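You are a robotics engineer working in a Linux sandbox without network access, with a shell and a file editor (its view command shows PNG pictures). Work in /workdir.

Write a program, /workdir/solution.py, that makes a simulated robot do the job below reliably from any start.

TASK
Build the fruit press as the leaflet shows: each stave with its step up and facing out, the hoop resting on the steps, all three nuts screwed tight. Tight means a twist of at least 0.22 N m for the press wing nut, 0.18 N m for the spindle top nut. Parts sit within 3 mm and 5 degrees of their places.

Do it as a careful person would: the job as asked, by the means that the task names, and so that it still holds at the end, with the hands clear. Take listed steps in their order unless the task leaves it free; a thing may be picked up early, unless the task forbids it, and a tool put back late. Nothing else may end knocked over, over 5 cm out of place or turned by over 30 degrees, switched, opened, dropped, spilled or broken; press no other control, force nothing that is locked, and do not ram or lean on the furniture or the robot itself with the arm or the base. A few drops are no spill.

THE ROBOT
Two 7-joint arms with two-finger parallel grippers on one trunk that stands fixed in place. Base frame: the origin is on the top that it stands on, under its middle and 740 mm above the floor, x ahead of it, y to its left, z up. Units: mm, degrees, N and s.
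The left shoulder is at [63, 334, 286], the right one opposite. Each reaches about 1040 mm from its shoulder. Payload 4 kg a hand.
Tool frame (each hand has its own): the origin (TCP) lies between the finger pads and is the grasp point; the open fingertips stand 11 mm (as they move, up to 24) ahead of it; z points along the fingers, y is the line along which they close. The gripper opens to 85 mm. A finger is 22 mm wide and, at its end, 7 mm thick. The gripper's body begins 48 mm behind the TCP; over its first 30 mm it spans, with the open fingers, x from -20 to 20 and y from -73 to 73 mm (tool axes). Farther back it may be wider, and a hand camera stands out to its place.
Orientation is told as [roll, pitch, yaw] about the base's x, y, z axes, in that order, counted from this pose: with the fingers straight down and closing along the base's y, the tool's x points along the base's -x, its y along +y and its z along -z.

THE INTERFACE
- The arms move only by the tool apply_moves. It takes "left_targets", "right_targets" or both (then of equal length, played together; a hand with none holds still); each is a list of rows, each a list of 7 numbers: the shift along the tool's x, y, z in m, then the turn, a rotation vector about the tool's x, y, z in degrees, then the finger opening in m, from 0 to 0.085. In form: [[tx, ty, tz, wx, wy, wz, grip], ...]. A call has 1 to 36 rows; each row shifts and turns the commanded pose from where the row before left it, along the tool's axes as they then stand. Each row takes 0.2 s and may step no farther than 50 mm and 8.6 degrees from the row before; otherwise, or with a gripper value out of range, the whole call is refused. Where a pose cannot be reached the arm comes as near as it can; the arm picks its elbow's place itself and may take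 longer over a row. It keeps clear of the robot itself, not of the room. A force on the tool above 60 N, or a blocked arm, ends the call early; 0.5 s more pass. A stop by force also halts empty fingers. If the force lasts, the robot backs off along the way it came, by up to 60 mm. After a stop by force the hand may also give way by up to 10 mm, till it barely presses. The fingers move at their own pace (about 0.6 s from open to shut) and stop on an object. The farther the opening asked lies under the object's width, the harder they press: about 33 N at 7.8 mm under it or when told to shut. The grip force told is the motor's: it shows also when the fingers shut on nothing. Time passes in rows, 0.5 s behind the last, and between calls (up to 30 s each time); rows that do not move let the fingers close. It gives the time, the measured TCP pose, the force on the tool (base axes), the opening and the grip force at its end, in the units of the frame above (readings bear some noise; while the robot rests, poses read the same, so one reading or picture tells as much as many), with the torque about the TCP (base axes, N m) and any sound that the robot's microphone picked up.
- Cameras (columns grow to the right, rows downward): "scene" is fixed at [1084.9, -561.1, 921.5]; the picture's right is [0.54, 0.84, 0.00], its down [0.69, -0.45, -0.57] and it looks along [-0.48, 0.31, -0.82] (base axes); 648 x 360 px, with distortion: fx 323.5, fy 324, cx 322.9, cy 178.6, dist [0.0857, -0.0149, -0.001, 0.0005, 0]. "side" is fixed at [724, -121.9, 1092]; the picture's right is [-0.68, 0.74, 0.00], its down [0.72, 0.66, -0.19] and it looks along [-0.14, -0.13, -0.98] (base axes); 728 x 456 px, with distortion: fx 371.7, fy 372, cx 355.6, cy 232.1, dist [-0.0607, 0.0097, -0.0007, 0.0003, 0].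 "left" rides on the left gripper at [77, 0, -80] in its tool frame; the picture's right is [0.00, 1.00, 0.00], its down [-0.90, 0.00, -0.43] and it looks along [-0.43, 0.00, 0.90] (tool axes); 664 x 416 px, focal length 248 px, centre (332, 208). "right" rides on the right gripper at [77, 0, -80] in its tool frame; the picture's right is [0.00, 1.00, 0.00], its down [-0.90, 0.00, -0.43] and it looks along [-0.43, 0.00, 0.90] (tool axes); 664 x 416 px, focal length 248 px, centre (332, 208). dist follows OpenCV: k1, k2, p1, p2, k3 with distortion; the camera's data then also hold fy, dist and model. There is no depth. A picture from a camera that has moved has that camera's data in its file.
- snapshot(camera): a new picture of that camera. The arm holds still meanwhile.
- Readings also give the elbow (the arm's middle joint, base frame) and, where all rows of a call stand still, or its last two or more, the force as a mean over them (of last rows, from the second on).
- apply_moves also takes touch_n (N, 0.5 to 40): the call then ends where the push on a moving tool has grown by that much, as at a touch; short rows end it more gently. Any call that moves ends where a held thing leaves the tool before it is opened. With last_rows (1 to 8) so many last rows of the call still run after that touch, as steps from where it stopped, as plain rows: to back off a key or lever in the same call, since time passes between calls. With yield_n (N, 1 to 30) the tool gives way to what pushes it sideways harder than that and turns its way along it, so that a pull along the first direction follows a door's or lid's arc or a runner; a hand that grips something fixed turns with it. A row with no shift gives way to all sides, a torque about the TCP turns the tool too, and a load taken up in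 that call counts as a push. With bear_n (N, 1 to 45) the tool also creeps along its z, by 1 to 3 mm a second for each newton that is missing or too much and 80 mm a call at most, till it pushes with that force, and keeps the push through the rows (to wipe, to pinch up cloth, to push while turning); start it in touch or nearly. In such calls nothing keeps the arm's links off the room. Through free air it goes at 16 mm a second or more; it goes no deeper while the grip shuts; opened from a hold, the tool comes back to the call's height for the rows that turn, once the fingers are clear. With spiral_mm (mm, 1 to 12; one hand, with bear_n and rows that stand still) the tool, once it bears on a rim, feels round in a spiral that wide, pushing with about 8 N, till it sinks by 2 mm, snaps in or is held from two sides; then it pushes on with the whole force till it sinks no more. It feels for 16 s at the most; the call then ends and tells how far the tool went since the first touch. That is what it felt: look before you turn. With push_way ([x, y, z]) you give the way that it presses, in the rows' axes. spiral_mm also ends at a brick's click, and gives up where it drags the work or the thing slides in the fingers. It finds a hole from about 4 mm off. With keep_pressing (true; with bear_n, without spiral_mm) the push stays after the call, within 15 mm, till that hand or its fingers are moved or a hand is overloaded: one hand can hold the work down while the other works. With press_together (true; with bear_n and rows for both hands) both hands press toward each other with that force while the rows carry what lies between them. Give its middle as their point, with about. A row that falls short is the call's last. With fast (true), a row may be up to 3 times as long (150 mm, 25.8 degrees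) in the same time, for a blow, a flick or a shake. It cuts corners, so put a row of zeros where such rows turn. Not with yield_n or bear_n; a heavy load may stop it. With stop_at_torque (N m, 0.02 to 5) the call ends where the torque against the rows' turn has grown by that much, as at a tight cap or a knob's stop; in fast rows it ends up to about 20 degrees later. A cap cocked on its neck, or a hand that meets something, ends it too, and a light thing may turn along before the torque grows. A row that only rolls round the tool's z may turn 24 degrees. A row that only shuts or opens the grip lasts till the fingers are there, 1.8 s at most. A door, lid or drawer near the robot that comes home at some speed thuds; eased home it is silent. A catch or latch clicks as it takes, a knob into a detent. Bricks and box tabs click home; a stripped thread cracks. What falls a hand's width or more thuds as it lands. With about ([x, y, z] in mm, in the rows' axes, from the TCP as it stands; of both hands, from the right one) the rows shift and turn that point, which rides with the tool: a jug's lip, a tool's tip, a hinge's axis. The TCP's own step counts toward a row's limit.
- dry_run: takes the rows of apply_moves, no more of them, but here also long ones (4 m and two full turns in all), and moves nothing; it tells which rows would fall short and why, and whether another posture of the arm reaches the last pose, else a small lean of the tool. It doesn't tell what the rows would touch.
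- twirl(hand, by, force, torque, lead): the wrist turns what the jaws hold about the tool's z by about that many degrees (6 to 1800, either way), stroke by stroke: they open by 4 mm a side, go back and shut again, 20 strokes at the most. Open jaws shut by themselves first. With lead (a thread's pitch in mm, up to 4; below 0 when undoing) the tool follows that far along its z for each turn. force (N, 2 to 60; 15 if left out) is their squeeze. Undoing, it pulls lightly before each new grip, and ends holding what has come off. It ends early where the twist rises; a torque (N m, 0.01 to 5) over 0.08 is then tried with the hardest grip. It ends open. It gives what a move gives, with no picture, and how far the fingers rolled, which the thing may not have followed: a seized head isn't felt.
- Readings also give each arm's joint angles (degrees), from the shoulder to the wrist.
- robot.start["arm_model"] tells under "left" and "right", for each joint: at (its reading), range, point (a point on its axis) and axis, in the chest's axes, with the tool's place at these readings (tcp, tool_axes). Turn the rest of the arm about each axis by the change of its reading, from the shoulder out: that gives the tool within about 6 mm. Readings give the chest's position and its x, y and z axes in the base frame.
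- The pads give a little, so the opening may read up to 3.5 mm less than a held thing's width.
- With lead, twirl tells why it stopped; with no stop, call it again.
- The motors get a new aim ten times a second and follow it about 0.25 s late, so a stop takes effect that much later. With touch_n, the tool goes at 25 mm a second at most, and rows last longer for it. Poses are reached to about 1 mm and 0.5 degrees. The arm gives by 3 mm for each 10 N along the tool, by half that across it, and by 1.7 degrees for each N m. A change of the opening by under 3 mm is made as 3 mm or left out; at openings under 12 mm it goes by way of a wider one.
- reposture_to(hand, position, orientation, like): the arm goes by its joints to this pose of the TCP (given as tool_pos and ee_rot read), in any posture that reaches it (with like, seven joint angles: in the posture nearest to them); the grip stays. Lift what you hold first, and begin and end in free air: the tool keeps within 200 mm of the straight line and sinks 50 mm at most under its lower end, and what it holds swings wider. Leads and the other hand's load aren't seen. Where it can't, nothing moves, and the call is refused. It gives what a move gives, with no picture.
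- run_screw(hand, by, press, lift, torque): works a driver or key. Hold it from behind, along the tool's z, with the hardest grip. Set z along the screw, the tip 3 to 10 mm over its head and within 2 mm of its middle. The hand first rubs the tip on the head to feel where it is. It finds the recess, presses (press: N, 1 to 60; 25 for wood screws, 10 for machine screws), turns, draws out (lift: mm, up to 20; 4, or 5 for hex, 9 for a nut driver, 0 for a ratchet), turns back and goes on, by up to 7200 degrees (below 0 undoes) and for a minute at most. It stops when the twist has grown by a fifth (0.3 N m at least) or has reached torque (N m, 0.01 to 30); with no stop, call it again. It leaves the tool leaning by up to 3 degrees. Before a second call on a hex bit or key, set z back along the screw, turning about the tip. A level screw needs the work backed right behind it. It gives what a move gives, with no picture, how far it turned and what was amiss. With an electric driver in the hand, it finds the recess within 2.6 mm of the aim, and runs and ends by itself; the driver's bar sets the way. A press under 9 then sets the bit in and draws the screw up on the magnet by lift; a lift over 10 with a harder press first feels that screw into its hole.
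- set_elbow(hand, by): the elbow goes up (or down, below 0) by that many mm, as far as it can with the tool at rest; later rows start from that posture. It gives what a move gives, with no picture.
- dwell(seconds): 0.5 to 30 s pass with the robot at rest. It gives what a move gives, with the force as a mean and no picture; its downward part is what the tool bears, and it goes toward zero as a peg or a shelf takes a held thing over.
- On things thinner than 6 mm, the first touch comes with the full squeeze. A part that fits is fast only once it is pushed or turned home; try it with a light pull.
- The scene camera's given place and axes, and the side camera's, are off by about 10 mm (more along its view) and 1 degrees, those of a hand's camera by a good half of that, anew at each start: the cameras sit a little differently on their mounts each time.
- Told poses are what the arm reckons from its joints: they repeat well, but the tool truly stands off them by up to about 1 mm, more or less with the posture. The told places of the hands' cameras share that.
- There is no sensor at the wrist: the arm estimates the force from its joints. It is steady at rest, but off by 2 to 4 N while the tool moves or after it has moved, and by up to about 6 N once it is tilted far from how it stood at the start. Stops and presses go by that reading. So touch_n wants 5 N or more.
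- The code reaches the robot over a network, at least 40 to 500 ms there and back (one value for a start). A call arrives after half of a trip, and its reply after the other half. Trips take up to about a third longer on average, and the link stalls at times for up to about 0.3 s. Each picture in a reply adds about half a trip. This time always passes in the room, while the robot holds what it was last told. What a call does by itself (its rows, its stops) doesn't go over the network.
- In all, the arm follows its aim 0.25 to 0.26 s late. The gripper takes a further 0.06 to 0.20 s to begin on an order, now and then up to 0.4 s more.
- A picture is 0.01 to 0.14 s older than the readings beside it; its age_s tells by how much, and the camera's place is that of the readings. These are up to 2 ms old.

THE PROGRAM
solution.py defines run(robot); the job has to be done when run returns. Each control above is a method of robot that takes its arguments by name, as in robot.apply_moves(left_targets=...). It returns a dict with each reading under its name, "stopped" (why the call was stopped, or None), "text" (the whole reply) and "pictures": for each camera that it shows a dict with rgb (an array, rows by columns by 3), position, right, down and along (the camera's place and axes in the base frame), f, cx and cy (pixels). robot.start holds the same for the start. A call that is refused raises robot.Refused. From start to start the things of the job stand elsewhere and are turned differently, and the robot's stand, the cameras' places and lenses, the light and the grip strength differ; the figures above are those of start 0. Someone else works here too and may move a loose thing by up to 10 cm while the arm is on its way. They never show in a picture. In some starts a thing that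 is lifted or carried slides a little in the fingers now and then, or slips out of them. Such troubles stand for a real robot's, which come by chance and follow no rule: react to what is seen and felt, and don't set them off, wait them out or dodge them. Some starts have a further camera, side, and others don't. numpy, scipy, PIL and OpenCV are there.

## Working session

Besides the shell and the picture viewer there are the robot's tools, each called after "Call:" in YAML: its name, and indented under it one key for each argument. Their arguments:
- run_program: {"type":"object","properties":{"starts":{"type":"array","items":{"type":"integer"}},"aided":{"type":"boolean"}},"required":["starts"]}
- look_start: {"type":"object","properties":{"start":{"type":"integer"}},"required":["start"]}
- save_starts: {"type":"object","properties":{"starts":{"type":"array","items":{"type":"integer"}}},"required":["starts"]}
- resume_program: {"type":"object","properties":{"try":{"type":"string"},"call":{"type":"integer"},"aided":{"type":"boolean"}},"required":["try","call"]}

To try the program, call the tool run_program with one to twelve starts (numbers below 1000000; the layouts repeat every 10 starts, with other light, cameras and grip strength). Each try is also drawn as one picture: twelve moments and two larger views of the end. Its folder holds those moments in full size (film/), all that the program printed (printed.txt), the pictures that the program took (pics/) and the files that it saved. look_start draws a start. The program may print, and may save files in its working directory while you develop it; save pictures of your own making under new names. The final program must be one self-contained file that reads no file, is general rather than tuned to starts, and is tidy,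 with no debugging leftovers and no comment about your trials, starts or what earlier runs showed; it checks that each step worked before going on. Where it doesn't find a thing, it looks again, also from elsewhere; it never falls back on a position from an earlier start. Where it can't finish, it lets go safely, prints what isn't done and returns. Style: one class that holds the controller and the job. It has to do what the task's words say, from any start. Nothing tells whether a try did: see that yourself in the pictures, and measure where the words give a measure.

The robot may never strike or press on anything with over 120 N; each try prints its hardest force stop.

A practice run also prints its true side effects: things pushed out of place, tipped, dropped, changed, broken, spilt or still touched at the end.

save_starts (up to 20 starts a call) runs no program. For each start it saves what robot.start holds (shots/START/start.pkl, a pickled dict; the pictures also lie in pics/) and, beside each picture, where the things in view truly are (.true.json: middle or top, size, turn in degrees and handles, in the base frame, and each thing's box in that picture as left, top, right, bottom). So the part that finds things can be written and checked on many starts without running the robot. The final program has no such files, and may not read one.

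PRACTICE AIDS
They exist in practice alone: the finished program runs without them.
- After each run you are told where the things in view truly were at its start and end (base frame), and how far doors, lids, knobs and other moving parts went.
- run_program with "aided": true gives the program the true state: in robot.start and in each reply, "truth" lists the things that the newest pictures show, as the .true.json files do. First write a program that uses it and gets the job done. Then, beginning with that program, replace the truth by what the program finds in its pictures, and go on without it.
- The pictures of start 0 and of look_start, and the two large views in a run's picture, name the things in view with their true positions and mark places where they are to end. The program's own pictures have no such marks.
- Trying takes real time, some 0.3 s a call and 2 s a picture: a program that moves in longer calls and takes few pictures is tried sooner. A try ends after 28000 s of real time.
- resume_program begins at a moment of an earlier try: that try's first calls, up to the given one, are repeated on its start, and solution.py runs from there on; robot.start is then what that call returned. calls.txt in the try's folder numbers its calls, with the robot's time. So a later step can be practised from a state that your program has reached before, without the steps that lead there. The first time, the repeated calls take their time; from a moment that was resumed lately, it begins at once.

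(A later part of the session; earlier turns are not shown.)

```bash
cd /workdir && ls && wc -l src/*.py && cat mk.sh && cat src/a_geometry.py src/b_parts.py
```

```text
__pycache__
ba.py
base.py
dev.py
exp
fake.py
harness.py
harness_old.py
kin.py
lg.sh
mk.sh
mounts19.pkl
mounts_pads.pkl
mounts_true.pkl
nuts0.pkl
pics
runs
shots
solution.py
src
src_old1
src_old2
start0
sum22.py
t1.py
t10.py
t11.py
t12.py
t13.py
t14.py
t15.py
t16.py
t17.py
t18.py
t19.py
t2.py
t20.py
t21.py
t22.py
t23.py
t3.py
t4.py
t5.py
t6.py
t7.py
t8.py
t9.py
util.py
v
worlds
  324 src/a_geometry.py
   99 src/b_parts.py
  266 src/c_vision.py
  203 src/d_arm.py
  155 src/d_grips.py
  796 src/e_control.py
    4 src/z_run.py
 1847 total
#!/bin/bash
# mk.sh        -> final solution.py ; mk.sh dev [experiment.py] -> with logging harness
cd /workdir
if [ -n "$1" ]; then cat src/[a-y]_*.py harness.py $2 > solution.py; else cat src/*.py > solution.py; fi
python -c "import ast;ast.parse(open('/workdir/solution.py').read())"
"""Builds the fruit press: ring, staves, hoop, plunger, beam, wing nuts, turning bar, top nut.

Units are mm, degrees and N. Poses are 4 x 4 matrices in the robot's base frame.
"""
from itertools import product
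from types import SimpleNamespace as Record

import cv2
import numpy as np
from scipy import ndimage
from scipy.optimize import linear_sum_assignment
from scipy.spatial import ConvexHull
from scipy.spatial.transform import Rotation

X, Y, Z = np.eye(3)


# ---------------------------------------------------------------- poses

def unit(v):
    v = np.asarray(v, float)
    return v / np.maximum(np.linalg.norm(v, axis=-1, keepdims=True), 1e-12)


def shift(x=0.0, y=0.0, z=0.0):
    T = np.eye(4)
    T[:3, 3] = x, y, z
    return T


def turn(axis, angle=1.0):
    """Turn by the rotation vector axis * angle."""
    T = np.eye(4)
    T[:3, :3] = cv2.Rodrigues(np.radians(np.asarray(axis, float) * angle))[0]
    return T


def frame(origin, z, x):
    """Pose at origin with this z axis, and its x axis as near to x as can be."""
    T = shift(*origin)
    z = unit(z)
    y = unit(np.cross(z, x))
    T[:3, :3] = np.stack([np.cross(y, z), y, z], axis=1)
    return T


def inverse(T):
    return np.linalg.inv(T)


def place(T, points):
    return np.asarray(points, float) @ T[:3, :3].T + T[:3, 3]


def place_balls(poses, balls):
    """The balls (rows of centre and radius) as they lie at each of these poses."""
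    centres = balls[:, :3] @ poses[:, :3, :3].transpose(0, 2, 1) + poses[:, None, :3, 3]
    return np.dstack([centres, np.broadcast_to(balls[:, 3], centres.shape[:2])])


def about(point, T):
    """The turn T, made about a point."""
    return shift(*point) @ T @ shift(*-np.asarray(point, float))


def rotation_vector(R):
    return Rotation.from_matrix(R[:3, :3]).as_rotvec(degrees=True)


def heading(angle):
    return np.array([np.cos(np.radians(angle)), np.sin(np.radians(angle)), 0.0])


def bearing(v):
    return float(np.degrees(np.arctan2(v[1], v[0])))


def angle_between(a, b):
    return float(np.degrees(np.arccos(np.clip(unit(a) @ unit(b), -1, 1))))


def distance(a, b):
    return float(np.linalg.norm(np.asarray(a, float) - b))


def swing(a, b):
    """The rotation vector that takes direction a to b."""
    return unit(np.cross(a, b)) * angle_between(a, b)


def lifted(T, height):
    return shift(z=height) @ T


def blend(A, B, stride=40.0, angle=8.0, long_way=False):
    """Poses after A up to B: z leans over the short way, while the pose rolls about it."""
    lean = swing(A[:3, 2], B[:3, 2])
    roll = bearing((turn(lean) @ A)[:3, :3].T @ B[:3, 0])
    if long_way:
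        roll -= np.copysign(360, roll)
    count = int(max(distance(A[:3, 3], B[:3, 3]) / stride, np.hypot(np.linalg.norm(lean), roll) / angle)) + 1
    shares = np.arange(1, count + 1)[:, None] / count
    leans, rolls = (Rotation.from_rotvec(shares * v, degrees=True).as_matrix() for v in (lean, roll * Z))
    poses = np.tile(np.eye(4), (count, 1, 1))
    poses[:, :3, :3] = leans @ A[:3, :3] @ rolls
    poses[:, :3, 3] = A[:3, 3] + shares * (B[:3, 3] - A[:3, 3])
    return poses


def through(start, poses, **steps):
    """The way from start through these poses, in small steps."""
    return np.concatenate([blend(A, B, **steps) for A, B in zip([start, *poses], poses)])


def apart(A, B):
    """Distance and angle between two poses."""
    return distance(A[:3, 3], B[:3, 3]), float(np.linalg.norm(rotation_vector(inverse(A) @ B)))


def both_ways(*values):
    return sorted({*values, *(-v for v in values)})


def spun(step, end=360):
    return [turn(Z, a) for a in range(0, end, step)]


def attitudes(step, rolls):
    """Turns that point z every way, with each of these rolls about it."""
    return [turn(Z, slew) @ turn(X, lean) @ roll for lean in range(0, 181, step) for roll in rolls
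            for slew in np.linspace(0, 360, max(1, round(360 * np.sin(np.radians(lean)) / step)), endpoint=False)]


def grid(radius, step, heights=(0,)):
    ticks = np.arange(-(radius // step), radius // step + 1) * step
    return np.array([p for p in product(ticks, ticks, heights) if np.hypot(*p[:2]) <= radius], float)


def outside(outline, points):
    """How far the points lie outside the convex hull of the outline's points, seen from above."""
    sides = ConvexHull(outline[:, :2]).equations
    return (points[..., :2] @ sides[:, :2].T + sides[:, 2]).max(axis=-1)


# ---------------------------------------------------------------- shapes
#
# A shape holds what a camera can see of a thing and what a hand can bump into:
#   edges   rows of point, direction and the normals of the two faces that meet there
#   cones   rows of two axis points and two radii, whose outlines depend on the view
#   solids  convex pieces, each an array of corner points

def shape(edges=(), cones=(), solids=()):
    return Record(edges=np.reshape(edges, (-1, 4, 3)), cones=np.reshape(cones, (-1, 8)),
                  solids=[np.asarray(s, float) for s in solids], hulls=None)


def join(*shapes):
    return shape(np.concatenate([s.edges for s in shapes]), np.concatenate([s.cones for s in shapes]),
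                 [solid for s in shapes for solid in s.solids])


def moved(s, T):
    edges = s.edges @ T[:3, :3].T
    edges[:, 0] += T[:3, 3]
    cones = np.c_[place(T, s.cones[:, :3]), place(T, s.cones[:, 3:6]), s.cones[:, 6:]]
    return shape(edges, cones, [place(T, solid) for solid in s.solids])


def bulk(s):
    """The shape without anything to match in a picture."""
    return shape(solids=s.solids)


def cropped(s, centre, radius):
    """The shape with only those edges and outlines that lie near the centre."""
    edges, cones = (np.linalg.norm(points - centre, axis=1) < radius for points in (s.edges[:, 0], s.cones[:, 3:6]))
    return shape(s.edges[edges], s.cones[cones], s.solids)


def corners(s, T=np.eye(4)):
    return place(T, np.concatenate(s.solids))


def grounded(s, T, height=0.0):
    """The pose, raised or lowered till the shape's lowest point is at this height."""
    return lifted(T, height - corners(s, T)[:, 2].min())


def line(a, b, n1, n2, step):
    a, b = np.asarray(a, float), np.asarray(b, float)
    count = max(1, round(distance(a, b) / step))
    return [(a + (b - a) * (i + 0.5) / count, unit(b - a), n1, n2) for i in range(count)]


def rectangle(width, depth, x=0.0, y=0.0):
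    return np.array([(-1, -1), (1, -1), (1, 1), (-1, 1)]) * (width / 2, depth / 2) + (x, y)


def circle(radius, count=24, x=0.0, y=0.0):
    angles = np.linspace(0, 2 * np.pi, count, endpoint=False)
    return np.c_[x + radius * np.cos(angles), y + radius * np.sin(angles)]


def rim(outline, z, face=1, hole=False, step=3.0):
    """Edges round an anticlockwise outline on a face that looks up (1) or down (-1)."""
    edges = []
    for a, b in zip(outline, np.roll(outline, -1, axis=0)):
        side = unit([b[1] - a[1], a[0] - b[0], 0])
        edges += line([*a, z], [*b, z], face * Z, face * Z if hole else side, step)
    return shape(edges)


def prism(outline, z0, z1, step=3.0):
    """A convex anticlockwise outline drawn up from z0 to z1."""
    outline = np.asarray(outline, float)
    sides = np.roll(outline, -1, axis=0) - outline
    normals = unit(np.c_[sides[:, 1], -sides[:, 0], np.zeros(len(sides))])
    edges = []
    for corner, n1, n2 in zip(outline, normals, np.roll(normals, 1, axis=0)):
        if n1 @ n2 < 0.85:
            edges += line([*corner, z0], [*corner, z1], n1, n2, step)
    body = shape(edges, solids=[[(*corner, z) for corner in outline for z in (z0, z1)]])
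    return join(body, rim(outline, z1, 1, step=step), rim(outline, z0, -1, step=step))


def box(width, depth, z0, z1, x=0.0, y=0.0, step=3.0):
    return prism(rectangle(width, depth, x, y), z0, z1, step)


def rod(r0, r1, z0, z1, ends=(1, -1), step=3.0):
    """A cylinder or cone on the z axis, with rims at the named ends (1 top, -1 foot)."""
    solid = [(*p, z) for r, z in ((r0, z0), (r1, z1)) for p in circle(r, 12 if r0 < 20 else 24)]
    body = shape(cones=[0, 0, z0, 0, 0, z1, r0, r1], solids=[solid])
    rims = [rim(circle(r, max(16, int(6.3 * r / step))), z, face, step=99)
            for r, z, face in ((r1, z1, 1), (r0, z0, -1)) if face in ends]
    return join(body, *rims)


def tube(inner, outer, z0, z1, step=3.0):
    count = int(6.3 * outer / step)
    sector = [(*(r * heading(a)[:2]), z) for r in (inner + 0.4, outer) for a in (-7.5, 7.5) for z in (z0, z1)]
    body = shape(cones=[0, 0, z0, 0, 0, z1, outer, outer],
                 solids=[place(turn(Z, a), sector) for a in range(0, 360, 15)])
    return join(body, *[rim(circle(r, count), z, face, hole=r == inner, step=99)
                        for r in (inner, outer) for z, face in ((z1, 1), (z0, -1))])


def hulls(s):
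    """Face planes, bounding boxes and bounding spheres of a shape's solids."""
    if s.hulls is None:
        faces = [np.unique(ConvexHull(solid).equations.round(4), axis=0) for solid in s.solids]
        most = max(len(f) for f in faces)
        centres = np.array([solid.mean(axis=0) for solid in s.solids])
        lows, highs = (np.array([end(solid, axis=0) for solid in s.solids]) for end in (np.min, np.max))
        s.hulls = Record(
            planes=np.array([np.vstack([f] + [f[:1]] * (most - len(f))) for f in faces]), centres=centres,
            lows=lows, highs=highs, low=lows.min(axis=0), high=highs.max(axis=0),
            radii=np.array([np.linalg.norm(solid - c, axis=1).max() for solid, c in zip(s.solids, centres)]))
    return s.hulls


def hidden(s, T, eye, points):
    """Which points the shape at pose T hides from the eye."""
    h, back = hulls(s), inverse(T)
    eye, points = place(back, eye), place(back, points)
    rays = points - eye
    along = np.clip((h.centres - eye) @ rays.T / (rays ** 2).sum(axis=1), 0, 1)
    gaps = np.linalg.norm(eye + along[..., None] * rays - h.centres[:, None], axis=2)
    solid, ray = np.nonzero(gaps < h.radii[:, None])
    planes = h.planes[solid]
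    start = planes[..., :3] @ eye + planes[..., 3] + 0.3
    slope = np.einsum("nfk,nk->nf", planes[..., :3], rays[ray])
    slope[slope == 0] = 1e-9
    cut = -start / slope
    enter = np.where(slope < 0, cut, 0).max(axis=1, initial=0)
    leave = np.where(slope > 0, cut, 1).min(axis=1, initial=1)
    result = np.zeros(len(points), bool)
    result[ray[enter < leave]] = True
    return result


def gaps_to(s, T, balls, enough):
    """For each set of balls (rows of centre and radius), its distance to the shape at pose T."""
    h = hulls(s)
    result = np.full(len(balls), float(enough))
    centres = place(inverse(T), balls[..., :3])
    outside = np.maximum(h.low - centres, centres - h.high).max(axis=-1)
    which, ball = np.nonzero(outside - balls[..., 3] < enough)
    centres, radii = centres[which, ball], balls[which, ball, 3]
    for planes, low, high in zip(h.planes, h.lows, h.highs):
        rough = np.linalg.norm(np.maximum(np.maximum(low - centres, centres - high), 0), axis=1)
        near = rough - radii < enough
        if near.any():
            depth = (centres[near] @ planes[:, :3].T + planes[:, 3]).max(axis=1)
            np.minimum.at(result, which[near], np.where(depth > 0, np.maximum(depth, rough[near]), depth) - radii[near])
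    return result


def visible_edges(s, T, eye, others=(), most=1500):
    """Points and directions, in the shape's frame, of the edges and outlines that the eye sees."""
    local = place(inverse(T), eye)
    facing = (np.einsum("nfk,nk->nf", s.edges[:, 2:], unit(local - s.edges[:, 0])) > 0.03).any(axis=1)
    points, ways = [s.edges[facing, 0]], [s.edges[facing, 1]]
    for cone in s.cones:
        a, b, ra, rb = cone[:3], cone[3:6], cone[6], cone[7]
        axis, length = unit(b - a), distance(a, b)
        height = (local - a) @ axis
        out = local - a - height * axis
        cos = (ra + (rb - ra) * height / length) / max(np.linalg.norm(out), 1e-6)
        if abs(cos) < 0.97:
            count = max(2, int(length / 2.5))
            for side in (1, -1):
                radial = cos * unit(out) + side * np.sqrt(1 - cos ** 2) * np.cross(axis, unit(out))
                way = b - a + (rb - ra) * radial
                points.append(a + ra * radial + np.outer((np.arange(count) + 0.5) / count, way))
                ways.append(np.tile(unit(way), (count, 1)))
    points, ways = np.concatenate(points), np.concatenate(ways)
    some = np.linspace(0, len(points) - 1, min(most, len(points))).astype(int)
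    points, ways = points[some], ways[some]
    for other, pose in [(s, T), *others]:
        keep = ~hidden(other, pose, eye, place(T, points))
        points, ways = points[keep], ways[keep]
    return points, ways



# ---------------------------------------------------------------- the shapes of the things
#
# Each part's frame has z up as it stands in the finished press, with the origin in its foot.
# The base's x runs from post to post and its spout points along -y.

MAT_TOP, BLOCK_TOP, RAIL_TOP, PAN_FLOOR = 8.0, 18.0, 20.0, 30.0
POST_X, POST_SHOULDER, POST_TOP = 82.0, 170.0, 203.0
RING_HEIGHT, SLOT_RADIUS = 17.0, 50.0
STAVE_HEIGHT, STAVE_STEP = 102.0, 88.0
HOOP_HEIGHT, BAR_HEIGHT = 26.0, 12.0
BEAM_HEIGHT, SQUARE_FOOT, SQUARE_TOP, SPINDLE_TOP = 16.0, 60.5, 71.0, 86.5
THREAD_PITCH = 1.25

# The ring's slots in the order of filling, those away from the spout first. A stave's step looks along its -y.
SLOTS = [turn(Z, angle + 90) @ shift(y=-SLOT_RADIUS) for angle in (18, 90, 162, 54, 126, 198, 270, 342, 234, 306)]
RACK_SLOTS = [shift(x, y, MAT_TOP) for x in range(-104, 105, 52) for y in (-35, 35)]
RACK_REST = shift(0, 107, 53.6)


def base_shape():
    def oval(a, b):
        points = circle(1, 72)
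        return points * (a, b) / (np.abs(points) ** 5).sum(axis=1, keepdims=True) ** 0.2

    outer, inner, top = oval(111.5, 82), oval(106.5, 77), 37.9
    edges = join(prism(outer, 22, top, step=5), rim(inner, top, hole=True, step=5)).edges
    at_spout = (np.abs(edges[:, 0, 0]) < 12) & (edges[:, 0, 1] < 0)
    walls = [[(*p, z) for p in (*outer[[i - 3, i]], *inner[[i - 3, i]]) for z in (0, top)] for i in range(0, 72, 3)]
    floor = [(*p, z) for p in inner[::3] for z in (0, PAN_FLOOR)]
    post = join(rod(7.9, 7.9, PAN_FLOOR, 167, ends=(1,)), rod(3.9, 3.9, 167, 199, ends=()),
                rod(3.9, 2, 199, POST_TOP, ends=()))
    return join(shape(edges[~at_spout], solids=[*walls, floor]), box(20, 22, 24, top - 2, y=-92.5),
                moved(post, shift(POST_X)), moved(post, shift(-POST_X)))


def ring_shape():
    slot = rim(rectangle(24, 12), RING_HEIGHT, hole=True)
    ear = join(box(37.3, 26, 0, 10, x=76.65), rim(circle(8.9, 20, POST_X), 10, hole=True))
    return join(tube(40, 63, 0, RING_HEIGHT), ear, moved(ear, turn(Z, 180)), *[moved(slot, T) for T in SLOTS])


def stave_shape():
    return join(bulk(box(21.2, 9.2, 0, 1.4)), box(24, 12, 1.4, STAVE_STEP), box(24, 6, STAVE_STEP, STAVE_HEIGHT, y=3))


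def plunger_shape():
    return join(rod(39.4, 39.4, 0, 15.6), rod(12.3, 12.3, 15.6, 89, ends=()), rod(12.35, 12.35, 89, 92))


def beam_shape():
    holes = [rim(circle(4.5, 16, x), BEAM_HEIGHT, hole=True) for x in (POST_X, -POST_X)]
    spindle = join(rod(8.1, 8.1, -42.5, 0, ends=(-1,)), rod(13.2, 13.2, BEAM_HEIGHT, 24.2),
                   rod(8.1, 8.1, 24.2, 55.3, ends=()), rod(9.5, 9.5, 55.3, SQUARE_FOOT, step=2),
                   box(10, 10, SQUARE_FOOT, SQUARE_TOP, step=2), rod(3.1, 3.1, SQUARE_TOP, 82.5, ends=()),
                   rod(3.1, 1.5, 82.5, SPINDLE_TOP, ends=()))
    return join(box(195.5, 28, 0, BEAM_HEIGHT), *holes, spindle)


def bar_shape():
    arm = join(rod(3, 3, 14, 39, ends=()), rod(5.85, 5.85, 39, 62, ends=(-1,)), rod(5.85, 3.35, 62, 65, ends=(1,)))
    holes = [rim(rectangle(11.2, 11.2), z, face, hole=True, step=2) for z, face in ((BAR_HEIGHT, 1), (0, -1))]
    return join(box(27.6, 27.6, 0, BAR_HEIGHT, step=2), *holes,
                *[moved(arm, shift(z=BAR_HEIGHT / 2) @ turn(Y, a)) for a in (90, -90)])


def bore(height):
    return join(*[rim(circle(3.8, 16), z, face, hole=True) for z, face in ((height, 1), (0, -1))])


def wing_nut_shape():
    outline = [(7.2, 3.3), (12.5, 4), (20.9, 15.3), (19.2, 20.8), (13.6, 21.7), (7.2, 11)]
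    wing = moved(prism(outline, -1.85, 1.85, step=1.5), turn(X, 90))
    return join(rod(8.8, 8.8, 0, 11, step=1.5), bore(11), wing, moved(wing, turn(Z, 180)))


def top_nut_shape():
    return join(rod(13.4, 13.4, 4.4, 16.6, step=1.5), rod(8, 8, 0, 4.4, ends=(-1,), step=1.5), bore(16.6))


def rack_shape():
    """The rack's frame lies on the table amid its ten slots."""
    rails = [box(248, 22, MAT_TOP, RAIL_TOP, y=y, step=6) for y in (35, -35)]
    pegs = [moved(rod(3.2, 3.2, MAT_TOP, 17, ends=(1,)), shift(x, -110)) for x in (110, -110)]
    rests = [box(12, 41, MAT_TOP, 58, x=x, y=107, step=6) for x in (58, -58)]
    return join(box(270, 280, 0, MAT_TOP, y=-5, step=6), *rails, *pegs, *rests, box(24, 24, MAT_TOP, BLOCK_TOP, y=-110))


def leaflet_shape():
    """A board that leans back toward +y on a wedge."""
    board = moved(box(442, 3, 0, 306, y=1.5, step=8), turn(X, -30))
    return join(board, shape(solids=[np.vstack([board.solids[0], board.solids[0] * (1, 1, 0)])]))


def stand_shape(arms):
    """The robot's camera mast and the pedestals of its arms."""
    pedestals = [moved(rod(50, 50, 0, arm.points[1, 2] + 50), shift(*arm.points[0, :2])) for arm in arms]
    return bulk(join(rod(46, 46, 0, 52), rod(32, 32, 52, 210), rod(22, 22, 210, 1100), *pedestals))
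```

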